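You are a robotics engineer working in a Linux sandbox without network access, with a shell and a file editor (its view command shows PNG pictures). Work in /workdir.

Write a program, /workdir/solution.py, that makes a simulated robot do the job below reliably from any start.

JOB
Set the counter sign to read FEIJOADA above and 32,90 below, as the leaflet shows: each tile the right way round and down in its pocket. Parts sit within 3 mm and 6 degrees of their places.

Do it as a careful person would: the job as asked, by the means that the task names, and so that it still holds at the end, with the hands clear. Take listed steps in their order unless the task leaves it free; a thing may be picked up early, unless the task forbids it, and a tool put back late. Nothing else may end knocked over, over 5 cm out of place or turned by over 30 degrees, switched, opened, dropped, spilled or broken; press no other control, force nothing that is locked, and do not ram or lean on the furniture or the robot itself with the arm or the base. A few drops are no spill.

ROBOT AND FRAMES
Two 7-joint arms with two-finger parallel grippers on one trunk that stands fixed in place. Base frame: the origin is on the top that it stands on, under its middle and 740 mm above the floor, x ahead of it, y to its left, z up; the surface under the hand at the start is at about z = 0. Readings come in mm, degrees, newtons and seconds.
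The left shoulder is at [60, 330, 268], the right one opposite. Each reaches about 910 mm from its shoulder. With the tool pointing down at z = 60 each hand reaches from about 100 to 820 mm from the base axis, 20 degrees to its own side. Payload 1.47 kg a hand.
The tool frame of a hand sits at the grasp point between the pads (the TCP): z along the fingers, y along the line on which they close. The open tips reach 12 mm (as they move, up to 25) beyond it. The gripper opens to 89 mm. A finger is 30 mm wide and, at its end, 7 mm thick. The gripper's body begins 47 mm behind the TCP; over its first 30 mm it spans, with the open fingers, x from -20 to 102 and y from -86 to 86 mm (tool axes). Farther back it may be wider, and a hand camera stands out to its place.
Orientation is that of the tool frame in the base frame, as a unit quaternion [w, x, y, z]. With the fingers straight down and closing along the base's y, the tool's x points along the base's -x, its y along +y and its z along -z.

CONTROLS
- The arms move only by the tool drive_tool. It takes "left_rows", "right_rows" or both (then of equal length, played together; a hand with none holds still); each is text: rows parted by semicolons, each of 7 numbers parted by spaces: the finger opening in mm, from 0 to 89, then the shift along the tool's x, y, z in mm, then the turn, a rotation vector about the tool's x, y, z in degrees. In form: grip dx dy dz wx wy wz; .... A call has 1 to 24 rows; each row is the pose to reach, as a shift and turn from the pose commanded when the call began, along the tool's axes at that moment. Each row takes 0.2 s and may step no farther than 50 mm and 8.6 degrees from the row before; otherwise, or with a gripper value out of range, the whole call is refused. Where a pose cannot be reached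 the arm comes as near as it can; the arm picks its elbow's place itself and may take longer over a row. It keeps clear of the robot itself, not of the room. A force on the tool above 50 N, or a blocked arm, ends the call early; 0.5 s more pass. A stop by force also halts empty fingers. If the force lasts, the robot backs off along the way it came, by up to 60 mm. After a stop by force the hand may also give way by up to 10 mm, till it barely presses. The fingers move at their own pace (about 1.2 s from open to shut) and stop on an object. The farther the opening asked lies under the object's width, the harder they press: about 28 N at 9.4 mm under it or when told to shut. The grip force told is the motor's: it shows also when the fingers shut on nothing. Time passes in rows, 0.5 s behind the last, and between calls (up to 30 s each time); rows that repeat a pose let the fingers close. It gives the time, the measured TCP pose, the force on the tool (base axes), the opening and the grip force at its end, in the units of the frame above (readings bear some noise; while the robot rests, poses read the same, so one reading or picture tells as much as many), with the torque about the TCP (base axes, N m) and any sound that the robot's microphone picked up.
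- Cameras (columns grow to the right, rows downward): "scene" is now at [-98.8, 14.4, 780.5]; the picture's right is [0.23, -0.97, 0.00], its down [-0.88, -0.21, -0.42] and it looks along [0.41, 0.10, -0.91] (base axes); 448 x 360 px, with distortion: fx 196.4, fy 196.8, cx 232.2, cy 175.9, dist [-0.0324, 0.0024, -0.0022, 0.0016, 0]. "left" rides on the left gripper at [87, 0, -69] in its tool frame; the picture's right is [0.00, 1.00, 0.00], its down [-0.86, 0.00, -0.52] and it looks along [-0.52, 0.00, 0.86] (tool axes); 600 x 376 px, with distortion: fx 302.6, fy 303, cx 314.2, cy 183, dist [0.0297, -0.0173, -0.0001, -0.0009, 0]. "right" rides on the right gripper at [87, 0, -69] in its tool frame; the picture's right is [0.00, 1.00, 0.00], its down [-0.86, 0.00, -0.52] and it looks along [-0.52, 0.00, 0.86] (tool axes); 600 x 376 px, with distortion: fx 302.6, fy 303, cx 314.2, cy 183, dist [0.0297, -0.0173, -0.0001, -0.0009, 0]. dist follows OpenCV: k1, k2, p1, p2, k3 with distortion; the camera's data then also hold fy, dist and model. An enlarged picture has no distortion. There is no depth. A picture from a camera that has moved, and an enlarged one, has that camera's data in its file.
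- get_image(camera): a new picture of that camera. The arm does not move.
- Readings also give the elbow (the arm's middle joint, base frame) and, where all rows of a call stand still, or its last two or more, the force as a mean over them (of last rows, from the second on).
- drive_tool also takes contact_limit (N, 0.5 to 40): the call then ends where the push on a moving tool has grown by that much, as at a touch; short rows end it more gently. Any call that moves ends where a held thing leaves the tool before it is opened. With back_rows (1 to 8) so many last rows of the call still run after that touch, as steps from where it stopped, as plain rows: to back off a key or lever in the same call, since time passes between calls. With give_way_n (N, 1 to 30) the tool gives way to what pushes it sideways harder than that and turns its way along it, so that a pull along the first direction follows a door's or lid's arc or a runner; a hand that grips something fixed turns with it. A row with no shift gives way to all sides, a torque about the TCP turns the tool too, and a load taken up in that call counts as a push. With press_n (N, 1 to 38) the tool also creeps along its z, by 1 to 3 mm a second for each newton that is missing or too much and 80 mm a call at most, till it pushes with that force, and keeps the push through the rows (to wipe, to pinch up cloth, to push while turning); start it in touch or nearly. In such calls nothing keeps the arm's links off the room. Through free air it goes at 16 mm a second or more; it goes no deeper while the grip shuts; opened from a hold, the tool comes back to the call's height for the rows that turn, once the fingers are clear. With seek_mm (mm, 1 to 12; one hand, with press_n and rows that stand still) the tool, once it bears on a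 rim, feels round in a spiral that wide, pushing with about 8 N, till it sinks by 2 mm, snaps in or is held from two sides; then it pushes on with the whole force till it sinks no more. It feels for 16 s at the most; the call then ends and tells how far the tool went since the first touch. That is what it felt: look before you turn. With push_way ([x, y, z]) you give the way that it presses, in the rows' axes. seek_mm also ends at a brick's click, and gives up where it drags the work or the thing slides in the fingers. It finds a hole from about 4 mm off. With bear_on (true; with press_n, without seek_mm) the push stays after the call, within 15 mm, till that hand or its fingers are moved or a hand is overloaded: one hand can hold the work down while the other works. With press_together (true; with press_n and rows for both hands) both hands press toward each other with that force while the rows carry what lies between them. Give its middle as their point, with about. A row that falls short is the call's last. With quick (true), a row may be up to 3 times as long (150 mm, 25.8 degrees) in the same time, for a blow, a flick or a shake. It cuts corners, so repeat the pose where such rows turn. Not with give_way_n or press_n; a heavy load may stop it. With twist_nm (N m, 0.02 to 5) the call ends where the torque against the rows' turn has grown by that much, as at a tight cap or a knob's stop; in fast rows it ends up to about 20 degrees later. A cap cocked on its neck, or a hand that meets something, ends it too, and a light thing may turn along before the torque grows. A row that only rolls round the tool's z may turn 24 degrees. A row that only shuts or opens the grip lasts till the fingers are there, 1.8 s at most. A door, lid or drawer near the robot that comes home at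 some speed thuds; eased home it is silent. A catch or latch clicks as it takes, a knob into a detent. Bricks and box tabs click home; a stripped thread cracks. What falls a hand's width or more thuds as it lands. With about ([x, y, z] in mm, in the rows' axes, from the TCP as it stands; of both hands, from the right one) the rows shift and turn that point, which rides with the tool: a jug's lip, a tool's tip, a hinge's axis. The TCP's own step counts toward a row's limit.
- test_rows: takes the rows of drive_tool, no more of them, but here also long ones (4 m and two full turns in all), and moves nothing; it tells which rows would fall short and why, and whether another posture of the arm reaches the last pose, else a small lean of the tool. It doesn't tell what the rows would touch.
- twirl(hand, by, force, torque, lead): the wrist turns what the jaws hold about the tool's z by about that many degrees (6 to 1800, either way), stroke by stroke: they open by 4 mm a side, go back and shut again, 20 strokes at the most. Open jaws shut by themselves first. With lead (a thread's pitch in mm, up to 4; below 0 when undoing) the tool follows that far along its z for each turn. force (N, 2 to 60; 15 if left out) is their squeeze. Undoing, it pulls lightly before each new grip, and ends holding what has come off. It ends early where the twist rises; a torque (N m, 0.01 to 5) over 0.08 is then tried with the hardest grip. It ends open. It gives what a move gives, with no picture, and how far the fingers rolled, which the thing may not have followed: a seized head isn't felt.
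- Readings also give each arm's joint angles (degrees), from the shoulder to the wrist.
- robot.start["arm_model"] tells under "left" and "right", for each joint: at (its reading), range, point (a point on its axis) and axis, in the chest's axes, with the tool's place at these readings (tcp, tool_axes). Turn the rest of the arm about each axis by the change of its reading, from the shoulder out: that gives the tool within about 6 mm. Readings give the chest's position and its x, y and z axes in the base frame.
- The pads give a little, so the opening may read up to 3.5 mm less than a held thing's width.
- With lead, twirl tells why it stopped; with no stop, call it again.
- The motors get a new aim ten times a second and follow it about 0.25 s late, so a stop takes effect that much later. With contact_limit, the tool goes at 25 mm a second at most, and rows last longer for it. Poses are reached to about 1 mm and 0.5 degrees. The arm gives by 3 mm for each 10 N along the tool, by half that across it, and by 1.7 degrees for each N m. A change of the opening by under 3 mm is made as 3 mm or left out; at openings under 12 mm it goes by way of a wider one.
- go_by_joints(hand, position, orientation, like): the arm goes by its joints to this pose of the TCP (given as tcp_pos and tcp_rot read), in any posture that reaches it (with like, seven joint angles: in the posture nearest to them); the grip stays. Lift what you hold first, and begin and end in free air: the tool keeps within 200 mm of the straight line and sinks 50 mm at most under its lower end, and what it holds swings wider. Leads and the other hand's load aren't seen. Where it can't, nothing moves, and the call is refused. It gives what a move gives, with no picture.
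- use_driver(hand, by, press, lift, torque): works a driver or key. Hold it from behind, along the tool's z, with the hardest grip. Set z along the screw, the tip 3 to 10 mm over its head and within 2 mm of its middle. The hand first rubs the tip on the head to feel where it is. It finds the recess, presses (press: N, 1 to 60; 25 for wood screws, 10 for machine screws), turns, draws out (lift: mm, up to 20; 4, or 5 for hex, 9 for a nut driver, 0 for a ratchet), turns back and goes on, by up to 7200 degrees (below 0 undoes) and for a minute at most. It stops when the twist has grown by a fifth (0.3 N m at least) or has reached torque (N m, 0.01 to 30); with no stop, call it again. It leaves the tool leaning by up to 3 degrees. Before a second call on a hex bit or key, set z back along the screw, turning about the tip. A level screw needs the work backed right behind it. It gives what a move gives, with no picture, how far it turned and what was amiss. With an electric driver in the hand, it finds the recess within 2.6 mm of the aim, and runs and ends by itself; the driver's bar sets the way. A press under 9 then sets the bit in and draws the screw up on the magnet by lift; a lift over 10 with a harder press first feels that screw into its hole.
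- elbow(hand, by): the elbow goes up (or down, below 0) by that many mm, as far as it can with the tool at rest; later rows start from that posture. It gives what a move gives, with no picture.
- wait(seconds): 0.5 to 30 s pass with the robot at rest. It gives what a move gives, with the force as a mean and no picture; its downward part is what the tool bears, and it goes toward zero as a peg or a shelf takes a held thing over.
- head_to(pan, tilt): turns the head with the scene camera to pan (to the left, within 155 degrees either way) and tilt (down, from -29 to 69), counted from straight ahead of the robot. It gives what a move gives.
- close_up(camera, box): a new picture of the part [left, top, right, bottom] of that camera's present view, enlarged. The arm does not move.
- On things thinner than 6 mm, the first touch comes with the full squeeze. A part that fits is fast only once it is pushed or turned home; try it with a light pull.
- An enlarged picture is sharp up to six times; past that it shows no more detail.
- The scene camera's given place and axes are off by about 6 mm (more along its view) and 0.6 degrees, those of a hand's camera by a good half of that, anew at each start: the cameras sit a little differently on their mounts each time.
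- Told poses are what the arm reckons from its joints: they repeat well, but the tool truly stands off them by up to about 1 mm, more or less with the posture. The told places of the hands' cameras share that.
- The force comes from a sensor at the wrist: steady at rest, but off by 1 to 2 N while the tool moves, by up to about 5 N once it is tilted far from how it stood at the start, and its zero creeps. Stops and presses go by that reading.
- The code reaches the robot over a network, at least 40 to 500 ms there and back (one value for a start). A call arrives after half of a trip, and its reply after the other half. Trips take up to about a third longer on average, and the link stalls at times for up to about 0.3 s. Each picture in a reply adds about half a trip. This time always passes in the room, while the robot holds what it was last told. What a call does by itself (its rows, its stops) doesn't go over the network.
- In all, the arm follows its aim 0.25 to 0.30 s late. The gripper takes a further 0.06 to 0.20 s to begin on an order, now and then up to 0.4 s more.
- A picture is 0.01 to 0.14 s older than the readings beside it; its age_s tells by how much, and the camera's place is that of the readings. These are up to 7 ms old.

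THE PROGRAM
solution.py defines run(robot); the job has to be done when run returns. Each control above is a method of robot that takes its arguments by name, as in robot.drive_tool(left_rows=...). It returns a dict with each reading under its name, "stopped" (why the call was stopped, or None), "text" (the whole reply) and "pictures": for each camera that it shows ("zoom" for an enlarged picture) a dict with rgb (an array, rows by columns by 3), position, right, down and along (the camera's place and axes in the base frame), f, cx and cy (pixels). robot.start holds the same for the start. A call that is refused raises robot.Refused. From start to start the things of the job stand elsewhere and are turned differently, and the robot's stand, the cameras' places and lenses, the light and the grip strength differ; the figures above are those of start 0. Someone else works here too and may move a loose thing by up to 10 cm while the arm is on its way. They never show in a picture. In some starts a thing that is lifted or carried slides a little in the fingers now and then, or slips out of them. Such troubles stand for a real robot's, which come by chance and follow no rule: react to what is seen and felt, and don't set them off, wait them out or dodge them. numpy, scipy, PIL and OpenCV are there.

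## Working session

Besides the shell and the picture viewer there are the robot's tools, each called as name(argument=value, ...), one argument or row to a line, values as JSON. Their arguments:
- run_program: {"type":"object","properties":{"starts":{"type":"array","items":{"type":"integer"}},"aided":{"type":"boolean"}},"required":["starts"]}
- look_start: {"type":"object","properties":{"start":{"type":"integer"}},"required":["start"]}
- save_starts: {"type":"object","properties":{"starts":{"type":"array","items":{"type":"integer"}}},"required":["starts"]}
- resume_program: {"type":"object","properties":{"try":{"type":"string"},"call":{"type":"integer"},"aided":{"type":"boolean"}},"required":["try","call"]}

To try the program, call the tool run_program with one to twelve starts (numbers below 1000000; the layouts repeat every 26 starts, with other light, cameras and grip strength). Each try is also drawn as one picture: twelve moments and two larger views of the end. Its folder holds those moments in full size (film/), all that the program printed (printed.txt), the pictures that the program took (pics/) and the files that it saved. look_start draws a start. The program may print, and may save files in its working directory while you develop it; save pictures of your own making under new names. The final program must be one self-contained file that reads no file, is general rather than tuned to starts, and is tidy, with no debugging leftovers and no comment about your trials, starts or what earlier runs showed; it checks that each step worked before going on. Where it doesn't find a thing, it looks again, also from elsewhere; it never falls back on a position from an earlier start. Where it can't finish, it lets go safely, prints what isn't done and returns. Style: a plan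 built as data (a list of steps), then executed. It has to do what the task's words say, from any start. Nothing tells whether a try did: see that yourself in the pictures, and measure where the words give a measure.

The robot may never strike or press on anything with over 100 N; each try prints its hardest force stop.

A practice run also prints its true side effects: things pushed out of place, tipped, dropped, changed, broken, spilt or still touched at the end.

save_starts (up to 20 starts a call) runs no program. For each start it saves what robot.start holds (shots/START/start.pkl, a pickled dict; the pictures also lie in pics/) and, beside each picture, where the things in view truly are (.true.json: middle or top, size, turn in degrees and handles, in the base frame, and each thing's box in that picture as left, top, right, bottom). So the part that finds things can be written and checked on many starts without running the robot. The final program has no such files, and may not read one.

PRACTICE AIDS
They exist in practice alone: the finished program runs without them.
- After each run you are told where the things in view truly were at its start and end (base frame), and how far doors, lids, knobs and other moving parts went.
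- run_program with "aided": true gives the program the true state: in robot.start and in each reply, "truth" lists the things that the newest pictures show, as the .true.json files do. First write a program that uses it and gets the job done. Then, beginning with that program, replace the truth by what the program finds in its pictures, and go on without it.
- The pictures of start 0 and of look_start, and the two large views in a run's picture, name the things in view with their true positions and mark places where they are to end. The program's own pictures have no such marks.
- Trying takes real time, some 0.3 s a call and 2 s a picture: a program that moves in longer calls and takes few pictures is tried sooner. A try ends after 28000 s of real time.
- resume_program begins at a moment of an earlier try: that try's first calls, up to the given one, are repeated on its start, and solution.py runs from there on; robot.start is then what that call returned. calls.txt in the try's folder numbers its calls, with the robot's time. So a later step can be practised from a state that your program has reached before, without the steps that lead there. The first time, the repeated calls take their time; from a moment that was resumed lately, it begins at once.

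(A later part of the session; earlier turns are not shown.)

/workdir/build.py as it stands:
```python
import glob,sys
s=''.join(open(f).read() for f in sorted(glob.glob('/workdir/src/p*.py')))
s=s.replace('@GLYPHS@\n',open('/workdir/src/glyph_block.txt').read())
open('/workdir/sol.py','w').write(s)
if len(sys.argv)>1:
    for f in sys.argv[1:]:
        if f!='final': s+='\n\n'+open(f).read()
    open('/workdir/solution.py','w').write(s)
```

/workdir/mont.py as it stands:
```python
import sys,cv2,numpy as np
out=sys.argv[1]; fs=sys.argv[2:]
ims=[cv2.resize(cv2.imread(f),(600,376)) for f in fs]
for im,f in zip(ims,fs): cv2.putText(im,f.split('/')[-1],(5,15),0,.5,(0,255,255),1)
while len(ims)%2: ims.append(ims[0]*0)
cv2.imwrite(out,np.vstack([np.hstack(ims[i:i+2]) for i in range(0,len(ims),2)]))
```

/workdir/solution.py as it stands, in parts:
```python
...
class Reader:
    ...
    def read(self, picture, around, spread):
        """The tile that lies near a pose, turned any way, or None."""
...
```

```bash
cd /workdir; cat src/p3_body.py src/p5_hands.py
```

```text
# ------------------------------------------------------------------------------ the robot's shape

SIDES = {"left": 1, "right": -1}
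CAMERA = nudge([87.0, 0, -69.0, 0, 0, 0]) @ turn(Y, -31.2) @ turn(Z, 90)


def tip_reach(opening):
    """How far the finger tips stand beyond the tool's origin."""
    return np.sqrt(55.0 ** 2 - (opening / 2 - 8.9) ** 2) - 29.7


def tile_balls(pose):
    return np.c_[apply(pose, grid([-8, 8], [-13, 13], [-9])), np.full(4, 11.0)]


def hand_balls(opening, load=None):
    """Balls (x, y, z, radius) that fill the hand and the tile that it holds at the pose `load`."""
    tip, pad = tip_reach(opening), opening / 2
    finger = [(x, pad + 3.5, tip - back, 3.5) for x in (-13, -6, 0, 6, 13) for back in (3, 10)]
    finger += [(x, pad + 7, tip - back, 7) for x in (-9, 0, 9) for back in (19, 30, 41)]
    finger += [(0, pad + 20, tip - 58, 14), (0, pad + 35, tip - 80, 16),
               (0, 34, -68, 24), (0, 18, -100, 40), (0, 18, -135, 40)]
    balls = np.vstack([finger, np.array(finger) * [1, -1, 1, 1],
                       [(0, 0, -68, 24), (93, 0, -86, 30), (62, 0, -108, 20), (-44, 0, -105, 24),
                        (0, 0, -175, 42), (0, 0, -215, 42), (0, 0, -255, 44)]])
    return balls if load is None else np.vstack([balls, tile_balls(load)])


def carried(poses, balls):
    """Balls moved by each of a stack of poses."""
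    return np.dstack([apply(poses, balls[:, :3]), np.tile(balls[:, 3], (len(poses), 1))])


def line_of_balls(first, last, radius, count):
    return np.c_[np.linspace(first, last, count), np.zeros(count) + radius]


def trunk_balls():
    """The parts of the robot that never move: the head's post and the feet of the arms."""
    parts = [line_of_balls((0, 0, 10), (0, 0, 85), 36, 4),
             line_of_balls((0, 0, 100), (58, 0, 100), 20, 4),
             line_of_balls((0, 0, 100), (-100, 0, 780), 32, 22)]
    for y in (330, -330):
        parts += [line_of_balls((60, y, 105), (60, y, 270), np.linspace(57, 48, 8), 8)]
        parts += [line_of_balls((x, y, 10), (x, y, 82), 57, 4) for x in (30, 53, 76)]
    return np.vstack(parts)


TRUNK = trunk_balls()


def shaded(eye, points, balls, margin=20):
    """Whether any of the balls lies on or near the line of sight to each point."""
    rays, middles = points - eye, balls[:, :3] - eye
    parts = np.clip(middles @ rays.T / (rays * rays).sum(1), 0, 1)
    gaps = norm(parts[..., None] * rays - middles[:, None], axis=2) - balls[:, 3:]
    return (gaps < margin * parts).any(0)


def room_between(balls, others):
    """The least room between each set of balls and another set."""
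    a, b = balls[..., :3], others[..., :3]
    squares = ((a * a).sum(-1)[..., None] + (b * b).sum(-1)[..., None, :]
               - 2 * a @ np.swapaxes(b, -1, -2))
    return (np.sqrt(np.abs(squares)) - balls[..., 3:] - others[..., None, :, 3]).min((-1, -2))


class Arm:
    """The joints and links of one arm. A posture is a row of seven angles."""

    def __init__(self, start, hand):
        model, chest = start["arm_model"][hand], np.eye(4)
        chest[:3, :3], chest[:3, 3] = np.array(start["chest axes"]).T, start["chest position"]
        self.side, self.at = SIDES[hand], np.array(model["at"])
        ends = np.array(model["range"]).T
        self.low = np.maximum(ends[0] + 2, [-155, -100, -70, 10, -105, -10, -167])
        self.high = np.minimum(ends[1] - 2, [155, 100, 70, 179, 105, 160, 167])
        self.points = apply(chest, np.array(model["point"]))
        self.axes = np.array(model["axis"]) @ chest[:3, :3].T
        self.axes /= norm(self.axes, axis=1, keepdims=True)
        self.rest = np.eye(4)
        self.rest[:3, :3] = Rotation.from_matrix(np.array(model["tool_axes"]).T).as_matrix()
        self.rest[:3, 3] = model["tcp"]
        self.rest = chest @ self.rest
        _, shoulder, upper, elbow, wrist, _, _ = self.points
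        inward, up = -self.side * self.axes[1], (upper - shoulder) / norm(upper - shoulder)
        forearm = wrist + 190 * self.axes[4] * np.sign(self.axes[4] @ (elbow - wrist))
        self.upper_arm = np.vstack([
            line_of_balls(shoulder + 65 * inward, shoulder + 55 * inward + 100 * up, 54, 3),
            line_of_balls(shoulder + 30 * inward + 140 * up, upper, 48, 5)])
        self.forearm = np.vstack([
            line_of_balls(elbow - 28 * self.axes[3], elbow + 28 * self.axes[3], 58, 2),
            line_of_balls((elbow + forearm) / 2, forearm, 52, 3),
            line_of_balls(forearm, wrist, 46, 5)[1:],
            line_of_balls(wrist - 30 * self.axes[5], wrist + 30 * self.axes[5], 46, 2)])

    def links(self, postures):
        """How each link has moved from the model's posture: seven stacks of poses."""
        turns = self.axes[:, None] * np.radians(postures - self.at).T[..., None]
        links = np.tile(np.eye(4), turns.shape[:2] + (1, 1))
        links[..., :3, :3] = Rotation.from_rotvec(turns.reshape(-1, 3)).as_matrix().reshape(
            7, -1, 3, 3)
        links[..., :3, 3] = self.points[:, None] - np.einsum(
            "jnab,jb->jna", links[..., :3, :3], self.points)
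        for joint in range(1, 7):
            links[joint] = links[joint - 1] @ links[joint]
        return links

    def tool(self, posture):
        return self.links(posture[None])[6, 0] @ self.rest

    def balls(self, postures, hand):
        """The balls of the upper arm, the forearm and the hand in each posture."""
        links = self.links(postures)
        return (carried(links[1], self.upper_arm), carried(links[3], self.forearm),
                carried(links[6] @ self.rest, hand))

    def seeds(self, pose):
        """Postures to start from, with the elbow up and leaning to either side."""
        x, y, _ = apply(pose, np.array([0, 0, -247.0])) - self.points[0]
        bearing = -self.side * np.degrees(np.arctan2(y, x))
        roll = bearing + self.side * np.degrees(np.arctan2(pose[1, 0], pose[0, 0]))
        return np.array([[bearing + swing, pitch, -swing, 130, 0, 60, roll] for swing, pitch in (
            (0, 0), (25, -30), (-25, -30), (55, -30), (-55, -30), (45, 30), (-45, 30))])

    def solve(self, pose, seeds):
        """The postures near the seeds that put the tool at a pose, and which of them do."""
        postures = np.array(seeds, float)
        for _ in range(30):
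            links = self.links(postures)
            tools = links[6] @ self.rest
            twist = Rotation.from_matrix(pose[:3, :3] @ tools[:, :3, :3].swapaxes(1, 2))
            errors = np.c_[pose[:3, 3] - tools[:, :3, 3], 200 * twist.as_rotvec()]
            if abs(errors).max() < 0.3:
                break
            axes = np.einsum("jnab,jb->nja", links[..., :3, :3], self.axes)
            points = (np.einsum("jnab,jb->nja", links[..., :3, :3], self.points)
                      + links[..., :3, 3].swapaxes(0, 1))
            rates = np.dstack([np.cross(axes, tools[:, None, :3, 3] - points), 200 * axes])
            steps = np.degrees(rates @ np.linalg.solve(
                rates.swapaxes(1, 2) @ rates + 100 * np.eye(6), errors[..., None]))[..., 0]
            postures += steps * 25 / np.maximum(abs(steps).max(1, keepdims=True), 25)
            postures[:, :6] = np.clip(postures[:, :6], self.low[:6], self.high[:6])
        postures[:, 6] = (postures[:, 6] + 180) % 360 - 180
        return postures, (abs(errors).max(1) < 1) & (abs(postures[:, 6]) < self.high[6])

    def strain(self, postures):
        """Grows as the arm twists, and as its joints near their ends."""
        slack = np.minimum(postures - self.low, self.high - postures)
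        return (abs(postures[:, 2]) + 0.5 * abs(postures[:, 4])
                + 3 * np.maximum(12 - slack, 0).sum(1))


# ------------------------------------------------------------------------------ what is in the way


@dataclass
class Block:
    """A box, perhaps cut by a sloping face, with a margin to keep from it."""
    pose: np.ndarray
    half: tuple
    margin: float
    face: np.ndarray = None

    def distance(self, points):
        beyond = abs(apply(inv(self.pose), points)) - self.half
        distance = norm(np.maximum(beyond, 0), axis=-1) + np.minimum(beyond.max(-1), 0)
        if self.face is not None:
            distance = np.maximum(distance, (points - self.face[:3, 3]) @ self.face[:3, 2])
        return distance - self.margin


class Scene:
    """What is known of the things on the table."""

    def __init__(self):
        self.face = None            # the pose of the sign's face
        self.leaflet = None         # the pose of the leaflet's foot
        self.wall = 850.0           # how far ahead the wall begins
        self.tiles = []             # the loose tiles
        self.seated = set()         # the pockets that are filled
        self.unseen = None          # points of the table that no picture has shown well
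        self.slack = 0.0            # by how much the margins are cut, for a tile in a tight spot

    @property
    def sign(self):
        """The sign's place on the table: x, y and heading."""
        return place_of(self.face @ inv(FACE))

    def tiles_with(self, glyph):
        return [tile for tile in self.tiles if tile.glyph == glyph]

    @property
    def seats(self):
        """Where the face of the tile in each pocket lies."""
        return np.array([(self.face @ seat(k))[:3, 3] for k in range(len(POCKETS))])

    def is_vacant(self, point):
        """Whether a point is away from the tiles that are set."""
        return (norm(self.seats[list(self.seated)] - point, axis=1) > 15).all()

    def remove(self, tile):
        self.tiles = [other for other in self.tiles if other is not tile]

    def fill(self, pocket):
        self.seated.add(pocket)
        self.tiles = [tile for tile in self.tiles if self.is_vacant(tile.place)]

    def on_view(self, eye, points):
        """Whether each point is over the open table, and a camera has a free view of it."""
        x, y, _ = points.T
        return ((-90 < x) & (x < self.wall) & (abs(y - self.face[1, 3]) < 720)
                & (self.fixtures()[1].distance(points) > -4) & ~self.hides(eye, points)
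                & ~shaded(eye, points, TRUNK, 0))

    def fixtures(self):
        if self.face is None:
            return [Block(shift(600, 0, 140), (250, 900, 140), 0)]
        sign = self.face @ inv(FACE)
        return [Block(sign @ shift(z=36), (SIGN_HALF[0] + 4, SIGN_HALF[1] + 4, 38), 0, self.face),
                Block(self.leaflet @ shift(z=132), (SHEET_WIDTH / 2, LEAFLET_DEPTH / 2, 134), 12,
                      self.leaflet @ SHEET)]

    def blocks(self, but=None):
        """All that a hand must keep clear of, but for one tile."""
        middle = shift(z=-TILE[2] / 2)
        loose = self.fixtures() + [Block(tile.pose @ middle, TILE / 2, 1.5)
                                   for tile in self.tiles if tile is not but]
        return ([Block(shift(z=-100), (2000, 2000, 100), 0),
                 Block(shift(self.wall + 100), (100, 2000, 2000), 35)]
                + [replace(block, margin=block.margin - self.slack) for block in loose]
                + [Block(self.face @ seat(k) @ middle, TILE / 2, 0.5) for k in self.seated])

    def clearance(self, balls, but=None):
        """The least room that each set of balls has."""
        return np.min([(block.distance(balls[..., :3]) - balls[..., 3]).min(-1)
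                       for block in self.blocks(but)], 0)

    def hides(self, eye, points):
        """Whether the sign or the leaflet stands between a camera and each point."""
        rays = np.linspace(points, eye, 40)
        return np.any([(block.distance(rays) + block.margin).min(0) < -3
                       for block in self.fixtures()], 0)

    def forget_view(self):
        """Count the whole table as unseen."""
        points = grid(np.arange(-60, self.wall - 20, 30), self.face[1, 3] + span(660, 30), [TILE[2]])
        sign, leaflet = (block.distance(points) + block.margin for block in self.fixtures())
        points[sign < 0, 2] = 80
        self.unseen = points[(leaflet > 10) & (room_between(np.c_[points, 0 * sign][:, None],
                                                            TRUNK) > 10)]


# ------------------------------------------------------------------------------ moving


class Setback(Exception):
    """A step did not go as planned."""


class Impasse(Exception):
    """A step can't be done as things stand."""


class Body:
    """The robot's controls and its latest readings."""

    def __init__(self, robot):
        self.robot, self.reading = robot, dict(robot.start)
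        self.orders = {hand: 89.0 for hand in SIDES}        # the openings last asked for
        self.aims = {hand: self.pose(hand) for hand in SIDES}       # the poses last asked for
        self.lenses = {hand: apply(inv(self.pose(hand)),
                                   np.array(robot.start["pictures"][hand]["position"]))
                       for hand in SIDES}
        self.mounts = {camera: np.zeros(6) for camera in (*SIDES, "scene")}

    def call(self, control, **arguments):
        try:
            reply = getattr(self.robot, control)(**arguments)
        except self.robot.Refused as why:
            raise Setback(f"{control} was refused: {why}") from why
        self.reading.update(reply)
        if reply.get("stopped") and "as was asked" not in reply["stopped"]: note("   STOPPED", control, self.reading["clock"], reply["stopped"][:150])
        if control == "get_image": note("   pic", self.reading["clock"], arguments["camera"])
        return reply

    def pose(self, hand):
        pose = shift(*self.reading[f"{hand}_tcp_pos"])
        pose[:3, :3] = Rotation.from_quat(np.roll(self.reading[f"{hand}_tcp_rot"], -1)).as_matrix()
        return pose

    def posture(self, hand):
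        return np.array(self.reading[f"{hand}_joint angles"])

    def gap(self, hand):
        return self.reading[f"{hand}_finger_gap"]

    def picture(self, camera):
        """A picture taken at rest; a hand's camera is placed by that hand's reading."""
        self.call("wait", seconds=0.5)
        data = dict(self.call("get_image", camera=camera)["pictures"][camera])
        if camera in SIDES:
            data["position"] = apply(self.pose(camera), self.lenses[camera])
        return Picture(data, camera, self.mounts[camera])

    def rows(self, hand, sixes):
        return {f"{hand}_rows": "; ".join(
            " ".join(f"{value:.2f}" for value in (self.orders[hand], *six)) for six in sixes)}

    def rows_through(self, hand, poses, stride):
        sixes = [np.zeros(6)]
        for pose in poses:
            six = as_six(inv(self.aims[hand]) @ pose)
            step = six - sixes[-1]
            count = int(max(norm(step[:3]) / stride, norm(step[3:]) / 6)) + 1
            sixes += list(np.linspace(sixes[-1], six, count + 1)[1:])
        return self.rows(hand, sixes[1:])

    def can_drive(self, hand, poses):
        reply = self.call("test_rows", **self.rows_through(hand, poses, 20))
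        return "short by" not in reply["text"]

    def moved(self, hand, aim, reply):
        """Note where a hand was sent; tells why its move was stopped, or None."""
        arrived = not reply["stopped"] and np.less(apart(aim, self.pose(hand)), (2, 1.5)).all()
        self.aims[hand] = aim if arrived else self.pose(hand)
        return reply["stopped"]

    def drive(self, hand, poses, stride=20, **options):
        """Go straight through the poses."""
        rows = self.rows_through(hand, poses, stride)
        return self.moved(hand, poses[-1], self.call("drive_tool", **rows, **options))

    def swing(self, hand, posture, pose):
        """Go by the joints to a posture."""
        turned = np.roll(Rotation.from_matrix(pose[:3, :3]).as_quat(), 1)
        return self.moved(hand, pose, self.call(
            "go_by_joints", hand=hand, position=pose[:3, 3].tolist(), orientation=turned.tolist(),
            like=posture.tolist()))

    def grip(self, hand, opening):
        if opening != self.orders[hand]:
            self.orders[hand] = opening
            self.call("drive_tool", **self.rows(hand, np.zeros((1, 6))))
```

```bash
cd /workdir; cat src/p4_plan.py; cat summ.sh; cat showlog.py
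```

```text
# ------------------------------------------------------------------------------ planning

PARKED = np.array([-125.0, -10, 0, 105, 0, 85, 0])
LEAST_ROOM, GOOD_ROOM = 7.0, 19.0       # between the parts of the robot itself


@dataclass(eq=False)
class Grasp:
    """A way to hold a tile: the tool's pose in the tile's axes."""
    pose: np.ndarray
    width: float
    opening: float
    cost: float = 0.0
    seats: bool = True      # it is fit for setting the tile into a pocket
    rest: np.ndarray = field(default_factory=lambda: shift(z=TILE[2]))      # how it is laid down

    @property
    def load(self):
        return inv(self.pose)


def leaning(heading, lean, corner, width):
    """The tool's pose that puts the lower corners of its finger tips over a point of a tile."""
    return (turn(Z, heading) @ shift(*corner) @ turn(X, 180) @ turn(Y, lean)
            @ shift(16 if lean >= 0 else -16, 0, -tip_reach(width)))


def plain_grasps(pose):
    """The grasps from above for a tile that lies this side up, best first: upright, in the middle
    and with the fingers well apart. Each leaves the tile's lower part free for the pocket."""
    (top, size), grasps = top_of(pose), []
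    rest = shift(z=size[2]) @ inv(top)
    for side, lean, back, gap, depth in itertools.product(
            range(4), (0, 15, -15, 30, -28, 45, 60), (0, 7, 13), (14, 8), (10.2, 7)):
        width, way = size[1 - side % 2], 1 if lean >= 0 else -1
        tool = top @ leaning(90 * side, lean, (lean / 3 - way * (16 + back), 0, -depth), width)
        cost = (abs(lean) * (2 - way) + lean ** 2 / 60 + 4 * back + 5 * (14 - gap)
                + 150 * (depth < 8) + 30 * (side % 2))
        grasps.append(Grasp(tool, width, width + gap, cost, is_face_up(pose), rest))
    return sorted(grasps, key=lambda grasp: grasp.cost)


def turning_grasps(pose):
    """The grasps that lay a tumbled tile down a quarter turn nearer to face up. The hand leans
    to the side that is to come up, and leans over to the other side to let go."""
    (top, size), grasps = top_of(pose), []
    for side, lean, gap in itertools.product(range(4 if size[2] == TILE[2] else 1),
                                             (30, 36, 24), (14, 8)):
        depth, width, height = size[[side % 2, 1 - side % 2, 2]]
        middle = top @ turn(Z, 90 * side) @ shift(z=-height / 2)
        corner = (4 + 32 * np.cos(np.radians(lean)) - depth / 2, 0, 4 - height / 2)
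        grasps.append(Grasp(middle @ leaning(0, -lean, corner, width), width, width + gap,
                            3 * abs(lean - 30) + 5 * (14 - gap) + 30 * (side % 2), False,
                            shift(z=depth / 2) @ turn(Y, -90) @ inv(middle)))
    return sorted(grasps, key=lambda grasp: grasp.cost)


TOUCHES = [Grasp(leaning(heading, lean, (0, 0, 0), 0), 0, 0)
           for lean in (20, 40, 58) for heading in range(0, 360, 30)]


def approach(tool, up):
    """The tool's poses on its way in: hovering, close above and at the work."""
    close = shift(*(30 * up)) @ tool
    return [close @ shift(z=-45), close, tool]


def legs(postures):
    """The moves from each posture to the next, with the long ones cut into pieces."""
    cuts = [np.linspace(a, b, int(abs(b - a).max() / 150) + 2)
            for a, b in zip(postures, postures[1:])]
    return [cut[k:k + 2] for cut in cuts for k in range(len(cut) - 1)]


@dataclass
class Reach:
    """A hand's way in to a tile's pose, and the posture that it starts from."""
    hand: str
    grasp: Grasp
    target: np.ndarray
    posture: np.ndarray
    strain: float

    @property
    def poses(self):
        return approach(self.target @ self.grasp.pose, upward(self.target))


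class Planner:
    """Finds grasps, postures and ways that keep clear of everything."""

    def __init__(self, arms, scene):
        self.arms, self.scene, self.grasps = arms, scene, plain_grasps(np.eye(4))
        self.barred = []            # hands and tool poses that turned out not to work

    def other_parts(self, hand, posture=PARKED):
        """The balls of the trunk, and of the other arm in a posture."""
        other = next(arm for name, arm in self.arms.items() if name != hand)
        return np.vstack([TRUNK] + [part[0] for part in other.balls(posture[None], hand_balls(89))])

    def clearance(self, hand, postures, balls, others, but=None):
        """For each posture, the least room to the things and to the robot itself."""
        upper, fore, held = self.arms[hand].balls(postures, balls)
        things = self.scene.clearance(np.hstack([fore, held]), but)
        far = others[norm(others[:, :2] - self.arms[hand].points[0, :2], axis=1) > 120]
        held[:, balls[:, 0] > 80, 3] -= 10      # the camera may come nearer than the rest
        links = np.min([room_between(held, upper), room_between(fore, others),
                        room_between(upper, far), room_between(fore[:, 5:], upper[:, :4])], 0)
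        return things, np.minimum(room_between(held, others), links - 6)

    def posture_for(self, hand, poses, balls, but=None, room=1.0):
        """The best posture at the first pose from which the hand can go on through the rest,
        and its strain; or None."""
        arm, others, held = self.arms[hand], self.other_parts(hand), carried(np.array(poses), balls)
        if self.scene.clearance(held, but).min() < room or room_between(held, others).min() < 0:
            return None
        postures, costs, tight = arm.seeds(poses[-1]), 0, 0
        for number, pose in enumerate(poses[::-1]):
            solved, good = arm.solve(pose, postures)
            if number:
                good &= abs(solved - postures).max(1) < 45
            things, own = self.clearance(hand, solved, balls, others, but)
            good &= (things > room) & (own > LEAST_ROOM)
            if not good.any():
                return None
            postures, costs = solved[good], (costs + arm.strain(solved) / len(poses))[good]
            tight = np.maximum(tight, GOOD_ROOM - own)[good]
        costs += 50 * tight
        return postures[costs.argmin()], costs.min()

    def bar(self, reach):
        self.barred.append((reach.hand, reach.poses[-1]))

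    def allows(self, hand, tool):
        return not any(hand == name and np.less(apart(tool, pose), (15, 12)).all()
                       for name, pose in self.barred)

    def reach(self, hand, grasp, target, opening, but=None):
        """The way in to take or leave a tile at a target pose, or None."""
        poses = approach(target @ grasp.pose, upward(target))
        load = carried(np.array(poses[:2]), tile_balls(grasp.load))
        if self.scene.clearance(load, but).min() < 0 or not self.allows(hand, poses[-1]):
            return None
        balls = np.vstack([hand_balls(opening), hand_balls(grasp.width)])
        found = self.posture_for(hand, poses, balls, but)
        return found and Reach(hand, grasp, target, *found)

    def to_pocket(self, hand, grasp, pocket, but=None):
        """The way in to a pocket for a tile held with this grasp, or None."""
        angles = (0, 180) if TEXT[pocket] in EITHER_WAY_UP else (0,)
        reaches = (self.reach(hand, grasp, self.scene.face @ seat(pocket) @ turn(Z, angle),
                              grasp.width + 8, but) for angle in angles if grasp.seats)
        return min(filter(None, reaches), key=lambda reach: reach.strain, default=None)

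    @staticmethod
    def spares_sign(grasp):
        """Whether the fingers stay above the sign when the tile goes down into a pocket."""
        tips = apply(grasp.pose, grid([-15, 15], [0], [tip_reach(grasp.width)]))
        return tips[:, 2].min() > POCKET[2] - TILE[2] - 0.5

    def shows(self, reach):
        """Whether the hand's camera has a free view of a tile from where a reach begins."""
        eye = (reach.poses[0] @ CAMERA)[:3, 3]
        corners = apply(reach.target, grid([-13, 13], [-17, 17], [0]))
        return not (self.scene.hides(eye, corners) | shaded(eye, corners, TRUNK)).any()

    def to_tile(self, tile, pocket, busy, limit=np.inf):
        """The cheapest way in to take a tile: for its pocket, or for a stop on the table."""
        if is_face_up(tile.pose):
            options = [(grasp, stop, 200 * stop) for stop in (False, True) for grasp in self.grasps]
        else:
            options = ([(grasp, True, 0) for grasp in turning_grasps(tile.pose)]
                       + [(grasp, True, 200) for grasp in plain_grasps(tile.pose)])
        best = None
        for (grasp, stop, detour), hand in itertools.product(options, SIDES):
            cost = grasp.cost + detour + 10 * (hand != busy)
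            take = cost < limit and self.reach(hand, grasp, tile.pose, grasp.opening, tile)
            if take and cost + 0.3 * take.strain < limit and self.shows(take):
                leave = (self.to_stop(hand, grasp, tile.place, pocket, tile) if stop
                         else self.to_pocket(hand, grasp, pocket, tile))
                if leave and cost + 0.3 * (take.strain + leave.strain) < limit:
                    best, limit = take, cost + 0.3 * (take.strain + leave.strain)
        return best

    def to_drag(self, tile):
        """The way in to press the shut fingers on a tile that lies on the table, and the shift
        that draws it into the open; or None."""
        steps = np.array([apply(turn(Z, angle), length * X)
                          for angle in range(0, 360, 20) for length in (60, 110)])
        costs = self.crowding(tile.place + steps, tile) / 2
        best, limit = None, np.inf if tile.place[2] < TILE[2] + 3 else 0
        for cost, step in sorted(zip(costs, steps), key=lambda pair: pair[0])[:12]:
            rooms = self.room_at(np.linspace(tile.place, tile.place + step, 12), tile)
            if cost + 60 >= limit or rooms.min() < min(rooms[0] - 1, 26):
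                continue
            spot = shift(*(tile.place + 8 * step / norm(step)))
            for touch, hand in itertools.product(TOUCHES, SIDES):
                tool = spot @ touch.pose
                poses = approach(tool, Z) + approach(shift(*step) @ tool, Z)[::-1]
                found = self.posture_for(hand, poses, hand_balls(0), tile)
                if found and cost + found[1] < limit and self.allows(hand, tool):
                    best, limit = (Reach(hand, touch, spot, *found), step), cost + found[1]
        return best

    def room_at(self, places, but=None):
        """How far each place on the table is from the things and from the robot."""
        return np.min([block.distance(places) for block in self.scene.blocks(but)[1:]]
                      + [room_between(np.c_[places, 0 * places[:, 0]][:, None], TRUNK)], 0)

    def crowding(self, places, but=None):
        """How ill each place suits a tile: best is one seen to be free, and away from the arms."""
        room = self.room_at(places, but)
        unseen = norm(places[:, None] - self.scene.unseen, axis=2).min(1, initial=np.inf)
        feet = np.min([norm(places - arm.points[0] * [1, 1, 0], axis=1)
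                       for arm in self.arms.values()], 0)
        costs = (8 * np.maximum(90 - room, 0) + 4 * np.maximum(300 - feet, 0)
                 + 500 * (unseen < 45))
        return np.where((room > 45) & (places[:, 0] > 20), costs, np.inf)

    def free_places(self, near, but=None):
        """Places on the table to lay a tile, best first."""
        sign = self.scene.face[:3, 3]
        places = grid(np.arange(130, 541, 40), sign[1] + span(480, 40), [TILE[2]])
        costs = (self.crowding(places, but) + norm(places - near, axis=1)
                 + norm(places - sign, axis=1))
        return places[[k for k in np.argsort(costs) if costs[k] < np.inf]]

    def to_stop(self, hand, grasp, near, pocket=None, but=None):
        """The way to lay a held tile on the table where it can be taken again for its pocket."""
        if is_face_up(grasp.rest):
            takers = (pair for pair in itertools.product(self.grasps, SIDES)
                      if pocket is None or self.to_pocket(pair[1], pair[0], pocket, but))
        else:
            takers = itertools.product(turning_grasps(grasp.rest), SIDES)
        takers = list(itertools.islice(takers, 6))
        for place, angle in itertools.product(self.free_places(near, but)[:24], range(0, 360, 45)):
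            target = on_table([*place[:2], angle]) @ grasp.rest
            reach = self.reach(hand, grasp, target, grasp.opening, but)
            again = (self.reach(name, taker, target, taker.opening + 10, but)
                     for taker, name in takers)
            if reach and (pocket is None or any(way and way.strain < 150 for way in again)):
                return reach
        return None

    def view(self, hand, point, heading, distances):
        """A posture in which a hand's camera looks down on a point, or None."""
        arm, others = self.arms[hand], self.other_parts(hand)
        if heading is None:
            x, y, _ = arm.points[0] - point
            heading = np.degrees(np.arctan2(y, x))
        options = grid(span(150, 30), (-10, 10, -30, 30), distances)
        costs = abs(options[:, 0]) + 1.5 * abs(options[:, 1] + 5) + 0.3 * options[:, 2]
        for swing, tilt, distance in options[np.argsort(costs)]:
            eye = (shift(*point) @ turn(Z, heading + swing) @ turn(X, 180) @ turn(Y, tilt)
                   @ turn(Z, 90) @ shift(z=-distance))
            if not (self.scene.hides(eye[:3, 3], point[None])
                    | shaded(eye[:3, 3], point[None], others)):
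                found = self.posture_for(hand, [eye @ inv(CAMERA)], hand_balls(89), room=25)
                if found and found[1] < 80:
                    return found[0]
        return None

    def stations(self, hand, ends):
        """Postures to pass through: near both ends, and all round the shoulder."""
        arm, stations = self.arms[hand], []
        for end, (x, y, up, back) in itertools.product(ends, (
                (0, 0, 60, 0), (0, 0, 140, 0), (0, 0, 260, 0), (0, 0, 30, 60), (0, 0, 90, 130),
                (110, 0, 70, 0), (-110, 0, 70, 0), (0, 110, 70, 0), (0, -110, 70, 0))):
            solved, good = arm.solve(shift(x, y, up) @ arm.tool(end) @ shift(z=-back), [end])
            stations += list(solved[good])
        for bearing, (pitch, bend), end in itertools.product(
                (-125, -70, -20, 30, 65), ((-10, 105), (-35, 135)), ends):
            stations.append([bearing, pitch, 0, bend, 0, 180 - bend - pitch, end[6]])
        return stations

    def way(self, hand, first, last, balls, other, refused=()):
        """Clear, straight moves of the joints that lead from the first posture to the last."""
        arm, others = self.arms[hand], self.other_parts(hand, other)
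        stations = np.array([first, last] + self.stations(hand, [first, last]))
        things, own = self.clearance(hand, stations[:2], balls, others)

        def clear(a, b):
            if any(abs(leg - move).max() < 12 for leg in legs(stations[[a, b]]) for move in refused):
                return False
            count = int(abs(stations[a] - stations[b]).max() / 2) + 3
            postures = np.linspace(stations[a], stations[b], count)
            path = (arm.links(postures)[6] @ arm.rest)[:, :3, 3]
            if (norm(path - np.linspace(path[0], path[-1], count), axis=1).max() > 170
                    or path[:, 2].min() < min(path[0, 2], path[-1, 2]) - 25):
                return False
            ends = [k for k in (a, b) if k < 2]
            rooms = self.clearance(hand, postures, balls, others)
            return (rooms[0].min() > min([25, *(things[ends] - 2)])
                    and rooms[1].min() > min([GOOD_ROOM + 8, *(own[ends] - 3)]))

        queue, done = [(0.0, 0.0, [0])], set()
        while queue:
            _, cost, path = heapq.heappop(queue)
            here = path[-1]
            if here in done or (here and not clear(*path[-2:])):
                continue
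            if here == 1:
                return legs(stations[path])
            done.add(here)
            weights = [1, 1, 0.7, 0.7, 0.4, 0.4, 0.3]
            steps = norm((stations - stations[here]) * weights, axis=1) + 25
            rests = norm((stations - last) * weights, axis=1)
            for k in set(range(len(stations))) - done:
                heapq.heappush(queue, (cost + steps[k] + rests[k], cost + steps[k], path + [k]))
        return None


#!/bin/bash
# unusual events in the logs of a run
for d in runs/$1_*; do echo "== $d $(grep -c '   down' $d/log.txt) downs, $(grep -c 'no clear way' $d/log.txt) noway, $(grep -c 'search' $d/log.txt) searches, $(grep -c '  drag' $d/log.txt) drags, $(grep -c '  lay' $d/log.txt) lays"; grep -E "STOP|SLIP|gone|Trace|Error|Not done|^set.*(clear|reach|seen to|fingers$|sit|go down|pocket)|^inspect|^withdraw|^calibrate " $d/log.txt | cut -c1-210; done
import sys,glob,re
r,pat,before,after=sys.argv[1],sys.argv[2],int(sys.argv[3]),int(sys.argv[4]); nth=int(sys.argv[5]) if len(sys.argv)>5 else 0
F=sorted(glob.glob(f'runs/{r}/pics/*.png'),key=lambda f:int(f.split('/')[-1].split('_')[0]))[3:]; n=-1; out=[]
for l in open(f'runs/{r}/log.txt'):
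    if l.startswith('   pic'): n+=1; l='   pic '+F[n].split('/')[-1]+'\n'
    l=re.sub(r', \[32.0, 42.0, 18.0\]','',l).replace('.0,',',').replace('.0)',')').replace('.0]',']')
    l=re.sub(r'\[[ \d.-]{25,}\]$','',l.rstrip())
    if l.startswith(('   seated','   SLIP','   down','   sign ')) and len(sys.argv)<7: continue
    out.append(l[:170])
i=[k for k,l in enumerate(out) if re.search(pat,l)][nth]
print('\n'.join(out[max(i-before,0):i+after]))
```

```bash
cd /workdir; cp -r src src_v4; python3 build.py dev5.py; python3 -c "import ast;ast.parse(open('solution.py').read())"
```

```text
(no output)
```

run_program(
  starts=[16,22,11,13],
  aided=true,
)

```text
start 16: the program ran to its end; ended at 1860 s after 1137 calls; force stops 0; side effects: none; picture: runs/024_start16/film.png
truly, at the start (base frame, mm): letter f tile middle [408.0, -266.0, 9.0], turned -8.0 degrees; letter e tile middle [295.0, -188.0, 9.0], turned 58.0 degrees; letter i tile middle [418.0, 368.0, 9.0], turned 106.0 degrees; letter j tile middle [321.0, 309.0, 9.0], turned 97.0 degrees; letter o tile middle [441.0, -99.0, 9.0], turned -34.0 degrees; letter a tile middle [261.0, 352.0, 9.0], turned -180.0 degrees; letter d tile middle [458.0, -333.0, 9.0], turned -115.0 degrees; letter a tile middle [279.0, -425.0, 9.0], turned 137.0 degrees; figure three tile middle [157.0, 223.0, 9.0], turned 118.0 degrees; figure two tile middle [257.0, -314.0, 9.0], turned 79.0 degrees; figure nine tile middle [163.0, -224.0, 9.0], turned -106.0 degrees; figure zero tile middle [391.0, 500.0, 9.0], turned -92.0 degrees; sign leaflet middle [597.0, 38.0, 133.0], turned -95.0 degrees; counter sign middle [306.0, 50.0, 36.0], turned -90.0 degrees; letter r tile middle [420.0, 300.0,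 9.0], turned -93.0 degrees
truly, at the end (base frame, mm): letter f tile middle [326.0, 189.0, 56.0], turned -90.0 degrees; letter e tile middle [326.0, 150.0, 56.0], turned -90.0 degrees; letter i tile middle [324.0, 106.0, 63.0], turned 180.0 degrees; letter j tile middle [326.0, 69.0, 56.0], turned -90.0 degrees; letter o tile middle [326.0, 30.0, 56.0], turned -90.0 degrees; letter a tile middle [326.0, -90.0, 56.0], turned -90.0 degrees; letter d tile middle [326.0, -50.0, 56.0], turned -90.0 degrees; letter a tile middle [326.0, -10.0, 56.0], turned -90.0 degrees; figure three tile middle [257.0, 90.0, 38.0], turned -90.0 degrees; figure two tile middle [257.0, 49.0, 38.0], turned -90.0 degrees; figure nine tile middle [57.0, -35.0, 16.0], turned 162.0 degrees; figure zero tile middle [257.0, -46.0, 38.0], turned -90.0 degrees
Not done: I, 9 not set.

start 22: the program ran to its end; ended at 1920 s after 1081 calls; force stops 0; side effects: none; picture: runs/024_start22/film.png
truly, at the start (base frame, mm): letter f tile middle [429.0, -31.0, 9.0], turned 68.0 degrees; letter e tile middle [205.0, -77.0, 9.0], turned -17.0 degrees; letter i tile middle [415.0, 606.0, 9.0], turned -48.0 degrees; letter j tile middle [256.0, 496.0, 9.0], turned 159.0 degrees; letter o tile middle [335.0, -8.0, 9.0], turned -162.0 degrees; letter d tile middle [344.0, -280.0, 9.0], turned -8.0 degrees; letter a tile middle [208.0, -217.0, 9.0], turned -58.0 degrees; figure two tile middle [458.0, -93.0, 9.0], turned 83.0 degrees; figure nine tile middle [285.0, -84.0, 9.0], turned -85.0 degrees; figure zero tile middle [347.0, 712.0, 9.0], turned -165.0 degrees; counter sign middle [306.0, 250.0, 36.0], turned -90.0 degrees; sign leaflet middle [576.0, 237.0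, 133.0], turned -91.0 degrees; letter r tile middle [420.0, 500.0, 9.0], turned -93.0 degrees
truly, at the end (base frame, mm): letter f tile middle [326.0, 390.0, 56.0], turned -90.0 degrees; letter e tile middle [327.0, 350.0, 57.0], turned -90.0 degrees; letter i tile middle [326.0, 310.0, 56.0], turned 90.0 degrees; letter j tile middle [132.0, 371.0, 9.0], turned -147.0 degrees; letter o tile middle [326.0, 230.0, 56.0], turned -90.0 degrees; letter a tile middle [326.0, 190.0, 57.0], turned -90.0 degrees; letter d tile middle [326.0, 150.0, 57.0], turned -90.0 degrees; letter a tile middle [326.0, 110.0, 57.0], turned -91.0 degrees; figure three tile middle [192.0, 339.0, 21.0], turned -51.0 degrees; figure two tile middle [257.0, 250.0, 38.0], turned -90.0 degrees; figure nine tile middle [257.0, 194.0, 38.0], turned -90.0 degrees; figure zero tile middle [257.0, 154.0, 38.0], turned 90.0 degrees
Not done: J, 3 not set.

start 11: the program ran to its end; ended at 2303 s after 1253 calls; force stops 0; side effects: none; picture: runs/024_start11/film.png
truly, at the start (base frame, mm): letter f tile middle [444.0, -129.0, 9.0], turned -78.0 degrees; letter e tile middle [210.0, -71.0, 9.0], turned -1.0 degrees; letter i tile middle [570.0, 481.0, 9.0], turned -26.0 degrees; letter j tile middle [351.0, 413.0, 9.0], turned -78.0 degrees; letter o tile middle [286.0, -96.0, 9.0], turned -176.0 degrees; letter d tile middle [346.0, -224.0, 9.0], turned 90.0 degrees; letter a tile middle [179.0, -295.0, 9.0], turned -135.0 degrees; figure three tile middle [231.0, 380.0, 9.0], turned -147.0 degrees; figure two tile middle [352.0, -123.0, 9.0], turned -85.0 degrees; figure nine tile middle [202.0, -187.0, 9.0], turned -15.0 degrees; figure zero tile middle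 [237.0, 497.0, 9.0], turned 94.0 degrees; counter sign middle [306.0, 150.0, 36.0], turned -90.0 degrees; sign leaflet middle [607.0, 130.0, 133.0], turned -96.0 degrees; letter r tile middle [420.0, 400.0, 9.0], turned -93.0 degrees
truly, at the end (base frame, mm): letter f tile middle [510.0, 148.0, 22.0], turned -96.0 degrees; letter e tile middle [326.0, 250.0, 56.0], turned -90.0 degrees; letter i tile middle [326.0, 210.0, 56.0], turned -90.0 degrees; letter j tile middle [326.0, 170.0, 56.0], turned -90.0 degrees; letter o tile middle [326.0, 130.0, 56.0], turned -90.0 degrees; letter a tile middle [326.0, 90.0, 56.0], turned -90.0 degrees; letter d tile middle [327.0, 50.0, 57.0], turned -90.0 degrees; letter a tile middle [327.0, 10.0, 57.0], turned -90.0 degrees; figure three tile middle [257.0, 190.0, 38.0], turned -90.0 degrees; figure two tile middle [196.0, 78.0, 22.0], turned -53.0 degrees; figure nine tile middle [257.0, 94.0, 38.0], turned -90.0 degrees; figure zero tile middle [257.0, 54.0, 38.0], turned 90.0 degrees
Not done: F, 2 not set.

start 13: the program ran to its end; ended at 1859 s after 1066 calls; force stops 0; side effects: none; picture: runs/024_start13/film.png
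truly, at the start (base frame, mm): letter f tile middle [492.0, -315.0, 9.0], turned 164.0 degrees; letter e tile middle [237.0, -195.0, 9.0], turned 79.0 degrees; letter i tile middle [556.0, 312.0, 9.0], turned 50.0 degrees; letter j tile middle [278.0, 281.0, 9.0], turned -30.0 degrees; letter o tile middle [367.0, -205.0, 9.0], turned 118.0 degrees; letter a tile middle [194.0, 329.0, 9.0], turned -1.0 degrees; letter d tile middle [350.0, -446.0, 9.0], turned 117.0 degrees; letter a tile middle [278.0, -348.0, 9.0], turned -85.0 degrees; figure three tile middle [97.0, 157.0, 9.0], turned 38.0 degrees; figure two tile middle [401.0, -287.0, 9.0], turned -12.0 degrees; figure nine tile middle [173.0, -311.0, 9.0], turned 157.0 degrees; figure zero tile middle [397.0, 443.0, 9.0], turned -80.0 degrees; counter sign middle [306.0, 50.0, 36.0], turned -90.0 degrees; sign leaflet middle [569.0, -2.0, 133.0], turned -84.0 degrees
truly, at the end (base frame, mm): letter f tile middle [90.0, 215.0, 9.0], turned -23.0 degrees; letter e tile middle [326.0, 150.0, 56.0], turned -90.0 degrees; letter j tile middle [326.0, 70.0, 56.0], turned -90.0 degrees; letter o tile middle [326.0, 30.0, 56.0], turned -90.0 degrees; letter a tile middle [327.0, -90.0, 57.0], turned -90.0 degrees; letter d tile middle [326.0, -51.0, 56.0], turned -90.0 degrees; letter a tile middle [326.0, -10.0, 56.0], turned -90.0 degrees; figure three tile middle [257.0, 90.0, 38.0], turned -90.0 degrees; figure two tile middle [257.0, 50.0, 38.0], turned -90.0 degrees; figure nine tile middle [257.0, -6.0, 38.0], turned -90.0 degrees; figure zero tile middle [258.0, -47.0, 38.0], turned 90.0 degrees
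Not done: F, I not set.
```

```bash
cd /workdir; for s in 16 22 11 13; do echo "== $s: $(grep -c DROP runs/024_start$s/log.txt) drops"; grep -nE "^set|Trace|Error|STOP" runs/024_start$s/log.txt | grep -v "slipped out" | cut -c1-110 | awk '{k=$0; sub(/^[0-9]+:/,"",k); if (k==p) c++; else {if (p!="") print l, (c>1?"x" c:""); l=$0; c=1}; p=k} END {print l, (c>1?"x" c:"")}'; done
```

```text
== 16: 23 drops
172:set the I: LOST 
436:set the A: the tile was not where it had been seen 
575:set the 9: the left arm found no clear way 
578:set the 9: the arm can't go in this way 
579:set the 9: the 9 is out of reach 
== 22: 22 drops
37:set the F: the tile's face is not on this side x2
58:set the F: the tile was not where it had been seen 
163:set the J: the J is out of reach 
243:set the A: the left arm found no clear way 
260:set the A: the tile was not where it had been seen 
298:set the D: the tile was not where it had been seen 
445:set the 3: LOST 
460:set the 2: the tile was not where it had been seen 
465:set the 2: the tile needs another grasp 
== 11: 23 drops
71:set the F: LOST 
95:set the E: the right arm found no clear way x3
144:set the I: the fingers did not get hold of the tile 
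198:set the J: the tile was not where it had been seen 
215:set the J: the left arm found no clear way 
233:set the J: the tile was not where it had been seen 
373:set the D: the tile was not where it had been seen 
483:set the 3: the tile was not where it had been seen 
547:set the 2: LOST 
584:set the 9: the tile's face is not on this side x2
645:set the 0: the right arm found no clear way 
== 13: 21 drops
32:set the F: the fingers did not get hold of the tile 
82:set the F: LOST 
98:set the E: the tile was not where it had been seen 
145:set the I: the I is out of reach 
173:set the J: the tile needs another grasp 
326:set the D: the tile was not where it had been seen 
349:   STOPPED go_by_joints 1094.2 stopped (left hand): the held thing left the tool; the commanded pose is no 
371:   STOPPED go_by_joints 1149.1 stopped (left hand): the held thing left the tool; the commanded pose is no 
405:set the 3: the fingers did not get hold of the tile 
424:set the 3: the tile needs another grasp 
526:set the 9: the tile was not where it had been seen 
584:   STOPPED drive_tool 1778.2 stopped in row 5 (left hand): the held thing left the tool; the commanded pos 
```

```bash
cd /workdir; python3 showlog.py 024_start16 "I: LOST" 50 1; echo; python3 showlog.py 024_start16 "9 is out of reach" 22 1
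```

```text
  take E left [450. 410.  18.] cost 0 42.0 0 
   pic 281_left.png
   saw [('I', 417, 368, 18, 1)]
   in False 
  insert 14 
   pic 289_left.png
   held E [-0.5  -0.48  0.33 -0.07  0.13  0.03] [0.92 0.92] 1.0
   pic 303_left.png
  take I left [417. 368.  18.] cost 0 42.0 0 
   pic 308_left.png
   saw [('0', 391, 500, 18, 1)]
   in False 
  insert 13 
   DROP I [301. 110. 151.] speed 83 tilt 15
set the I: the I slipped out of the fingers
   pic 322_left.png
   search I [300. 110.  80.] 1065 True
   saw [('3', 156, 230, 18, 1), ('I', 319, 108, 85, 0)]
   TRUE I [([324, 106, 63], -180, 90)]
   pic 325_left.png
   TRUE I [([324, 106, 63], -180, 90)]
   pic 329_left.png
   search I [390. -10.  80.] 892 True
   saw [('I', 321, 105, 86, -0)]
   TRUE I [([324, 106, 63], -180, 90)]
   pic 332_left.png
   TRUE I [([324, 106, 63], -180, 90)]
   pic 335_left.png
   search I [270. 320.  18.] 842 True
   saw [('3', 156, 230, 18, 1), ('I', 317, 113, 85, 0)]
   TRUE I [([324, 106, 63], -180, 90)]
   pic 338_left.png
   TRUE I [([324, 106, 63], -180, 90)]
   search I [ 60. 260.  18.] 759 False
   pic 341_left.png
   search I [ 360. -190.   18.] 746 True
   TRUE I [([324, 106, 63], -180, 90)]
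   pic 345_left.png
   search I [450. 380.  18.] 687 True
   TRUE I [([324, 106, 63], -180, 90)]
   pic 348_left.png
   search I [  0. 170.  18.] 616 True
   saw [('3', 156, 230, 18, 1)]
   TRUE I [([324, 106, 63], -180, 90)]
   pic 353_left.png
   search I [  30. -130.   18.] 593 True
   TRUE I [([324, 106, 63], -180, 90)]
   pic 359_left.png
   search I [ 60. 410.  18.] 555 True
   TRUE I [([324, 106, 63], -180, 90)]
set the I: LOST

  take 9 left [ 173. -178.   18.] cost 0 42.0 0 
   pic 1089_left.png
   in False 
  insert 14 
   DROP 9 [221. -62. 133.] speed 77 tilt 11
set the 9: the 9 slipped out of the fingers
   pic 1101_left.png
   search 9 [240. -40.  80.] 1065 True
   saw [('9', 56, -35, 32, 0)]
   TRUE 9 [([57, -35, 16], 162, 90)]
   pic 1106_left.png
   saw [('9', 57, -35, 32, 0)]
   TRUE 9 [([57, -35, 16], 162, 90)]
  take 9 left [ 57. -35.  32.] cost 191 18.0 616 
   move: go_by_joints was refused: it found no way there; n [  65.  -35.    0.  135.    0.   80. -156.] 
   move: go_by_joints was refused: it found no way there; n [  65.  -32.   -0.  118.    0.   94. -156.] 
   move: go_by_joints was refused: it found no way there; n [  68.  -33.   10.  105.    6.  107. -142.] 
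   move: go_by_joints was refused: it found no way there; n [  68.  -41.    5.   95.    4.  125. -146.] 
set the 9: the left arm found no clear way
  take 9 left [ 57. -35.  32.] cost 209 18.0 623 
    left hand would fall short: row 4, 5 (row 4: the arm would meet the robot's body; short by 11.0 mm and 0.0 degrees; no clear postu
set the 9: the arm can't go in this way
set the 9: the 9 is out of reach
```

```bash
cd /workdir; python3 showlog.py 024_start22 "J is out of reach" 22 1; echo; python3 showlog.py 024_start22 "3: LOST" 44 1
```

```text
set the I: the I slipped out of the fingers
   pic 305_left.png
   search I [300. 431.  80.] 1115 True
   saw [('3', 107, 440, 18, 1), ('I', 293, 499, 18, 1)]
   TRUE I [([293, 498, 9], 178, 0)]
  take I left [293. 499.  18.] cost 0 42.0 0 
   pic 311_left.png
   in False 
  insert 99 
   pic 319_left.png
   held I [-1.17  0.2   0.1   0.12 -0.02  0.11] [0.93 0.94] 1.0
   pic 327_left.png
  take J left [255. 496.  18.] cost 0 42.0 11 
   pic 332_left.png
   in False 
  insert 75 
   DROP J [307. 367. 139.] speed 44 tilt 9
set the J: the J slipped out of the fingers
   pic 346_left.png
   search J [300. 340.  80.] 1116 True
   saw [('J', 132, 370, 18, 1)]
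   TRUE J [([132, 371, 9], -147, 0)]
set the J: the J is out of reach

  insert 69 
   DROP 3 [232. 265. 131.] speed 91 tilt 15
set the 3: the 3 slipped out of the fingers
   pic 837_left.png
   search 3 [240. 251.  80.] 1115 True
   TRUE 3 [([193, 339, 21], -51, 33)]
   pic 843_left.png
   search 3 [390. 191.  80.] 941 True
   TRUE 3 []
   pic 848_left.png
   search 3 [120. 431.  18.] 879 True
   TRUE 3 [([193, 339, 21], -51, 33)]
   pic 851_left.png
   search 3 [ 60. 251.  18.] 827 True
   TRUE 3 [([193, 339, 21], -51, 33)]
   pic 856_left.png
   search 3 [420.  41.  18.] 812 True
   TRUE 3 []
   search 3 [150. 311.  18.] 766 False
   pic 861_left.png
   search 3 [210. 581.  18.] 764 True
   TRUE 3 [([193, 339, 21], -51, 33)]
   pic 866_left.png
   search 3 [-30.  71.  18.] 669 True
   TRUE 3 []
   pic 873_left.png
   search 3 [480. 581.  18.] 643 True
   TRUE 3 []
   pic 878_left.png
   search 3 [420. -79.  18.] 565 True
   TRUE 3 []
   pic 882_left.png
   search 3 [  30. -139.   18.] 496 True
   TRUE 3 []
   move: go_by_joints was refused: it found no way there; n [ -70.  -35.    0.  135.    0.   80. -149.] 
   move: go_by_joints was refused: it found no way there; n [-121.  -49.  -20.  145.   -1.   98. -137.] 
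   move: go_by_joints was refused: it found no way there; n [-129.  -57.  -28.  142.  -13.  110. -149.] 
   move: go_by_joints was refused: it found no way there; n [-137.  -69.  -36.  143.  -28.  120. -162.] 
the left arm found no clear way
the right arm found no clear way
   search 3 [-60. 341.  18.] 447 False
   pic 898_left.png
   search 3 [330. 671.  18.] 445 True
   TRUE 3 []
set the 3: LOST
```

```bash
cd /workdir; python3 mont.py view/a.png runs/024_start16/pics/322_left.png runs/024_start16/pics/325_left.png runs/024_start22/pics/346_left.png runs/024_start22/pics/837_left.png runs/024_start16/pics/1106_left.png runs/024_start22/pics/848_left.png; python3 showlog.py 024_start11 "F: LOST" 50 1 | head -40; echo; python3 showlog.py 024_start11 "2: LOST" 44 1 | head -30
```

```text
   search F [390.  60.  80.] 1062 True
   saw [('F', 458, -56, 18, 1)]
   TRUE F [([457, -56, 9], -127, 0)]
  take F right [458. -56.  18.] cost 109 32.0 11 
   pic 078_right.png
   in False 
  insert 0 
   DROP F [338. 267. 179.] speed 225 tilt 15
set the F: the F slipped out of the fingers
   pic 093_right.png
   search F [330. 240.  80.] 1062 True
   saw [('A', 96, 453, 18, 1), ('5', 334, 479, 18, 1), ('I', 569, 482, 18, 1)]
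   TRUE F [([510, 148, 22], -96, 56)]
   pic 096_right.png
   search F [360. 330.  80.] 940 True
   TRUE F [([510, 148, 22], -96, 56)]
   pic 102_right.png
   search F [360.  60.  80.] 883 True
   TRUE F [([510, 148, 22], -96, 56)]
   pic 106_right.png
   search F [300. 510.  18.] 785 True
   saw [('P', 250, 558, 18, 1), ('0', 237, 495, 18, 1)]
   TRUE F [([510, 148, 22], -96, 56)]
   pic 110_right.png
   search F [150.  -0.  18.] 669 True
   saw [('9', 203, -187, 18, 1)]
   TRUE F [([510, 148, 22], -96, 56)]
   pic 115_right.png
   search F [240. 450.  18.] 593 True
   TRUE F [([510, 148, 22], -96, 56)]
   pic 118_right.png
   search F [420.  -0.  18.] 580 True
   TRUE F [([510, 148, 22], -96, 56)]
   pic 122_right.png
   search F [420. 420.  18.] 557 True
   TRUE F [([510, 148, 22], -96, 56)]
   pic 125_right.png
   search F [210.  30.  80.] 530 True
   TRUE F [([510, 148, 22], -96, 56)]
   search F [120. 270.  18.] 513 False

   search 2 [270. 120.  80.] 1062 True
   TRUE 2 [([197, 78, 22], -53, 37)]
   pic 999_left.png
   search 2 [330.  -0.  80.] 917 True
   TRUE 2 [([197, 78, 22], -53, 37)]
   pic 1004_left.png
   search 2 [180. 270.  18.] 843 True
   TRUE 2 [([197, 78, 22], -53, 37)]
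   pic 1009_left.png
   search 2 [420. 240.  18.] 772 True
   TRUE 2 [([197, 78, 22], -53, 37)]
   pic 1014_left.png
   search 2 [210. 300.  80.] 741 True
   TRUE 2 [([197, 78, 22], -53, 37)]
   pic 1019_left.png
   search 2 [ 300. -150.   18.] 694 True
   TRUE 2 [([197, 78, 22], -53, 37)]
the left arm found no clear way
the right arm found no clear way
   search 2 [-30. 180.  18.] 636 False
   pic 1028_right.png
   search 2 [390. 150.  80.] 625 True
   saw [('F', 507, 149, 18, 1)]
   TRUE 2 [([197, 78, 22], -53, 37)]
the right arm found no clear way
the left arm found no clear way
   search 2 [-60. -30.  18.] 622 False
   search 2 [  0. 390.  18.] 614 False
   pic 1037_left.png
   search 2 [ 240. -240.   18.] 601 True
```

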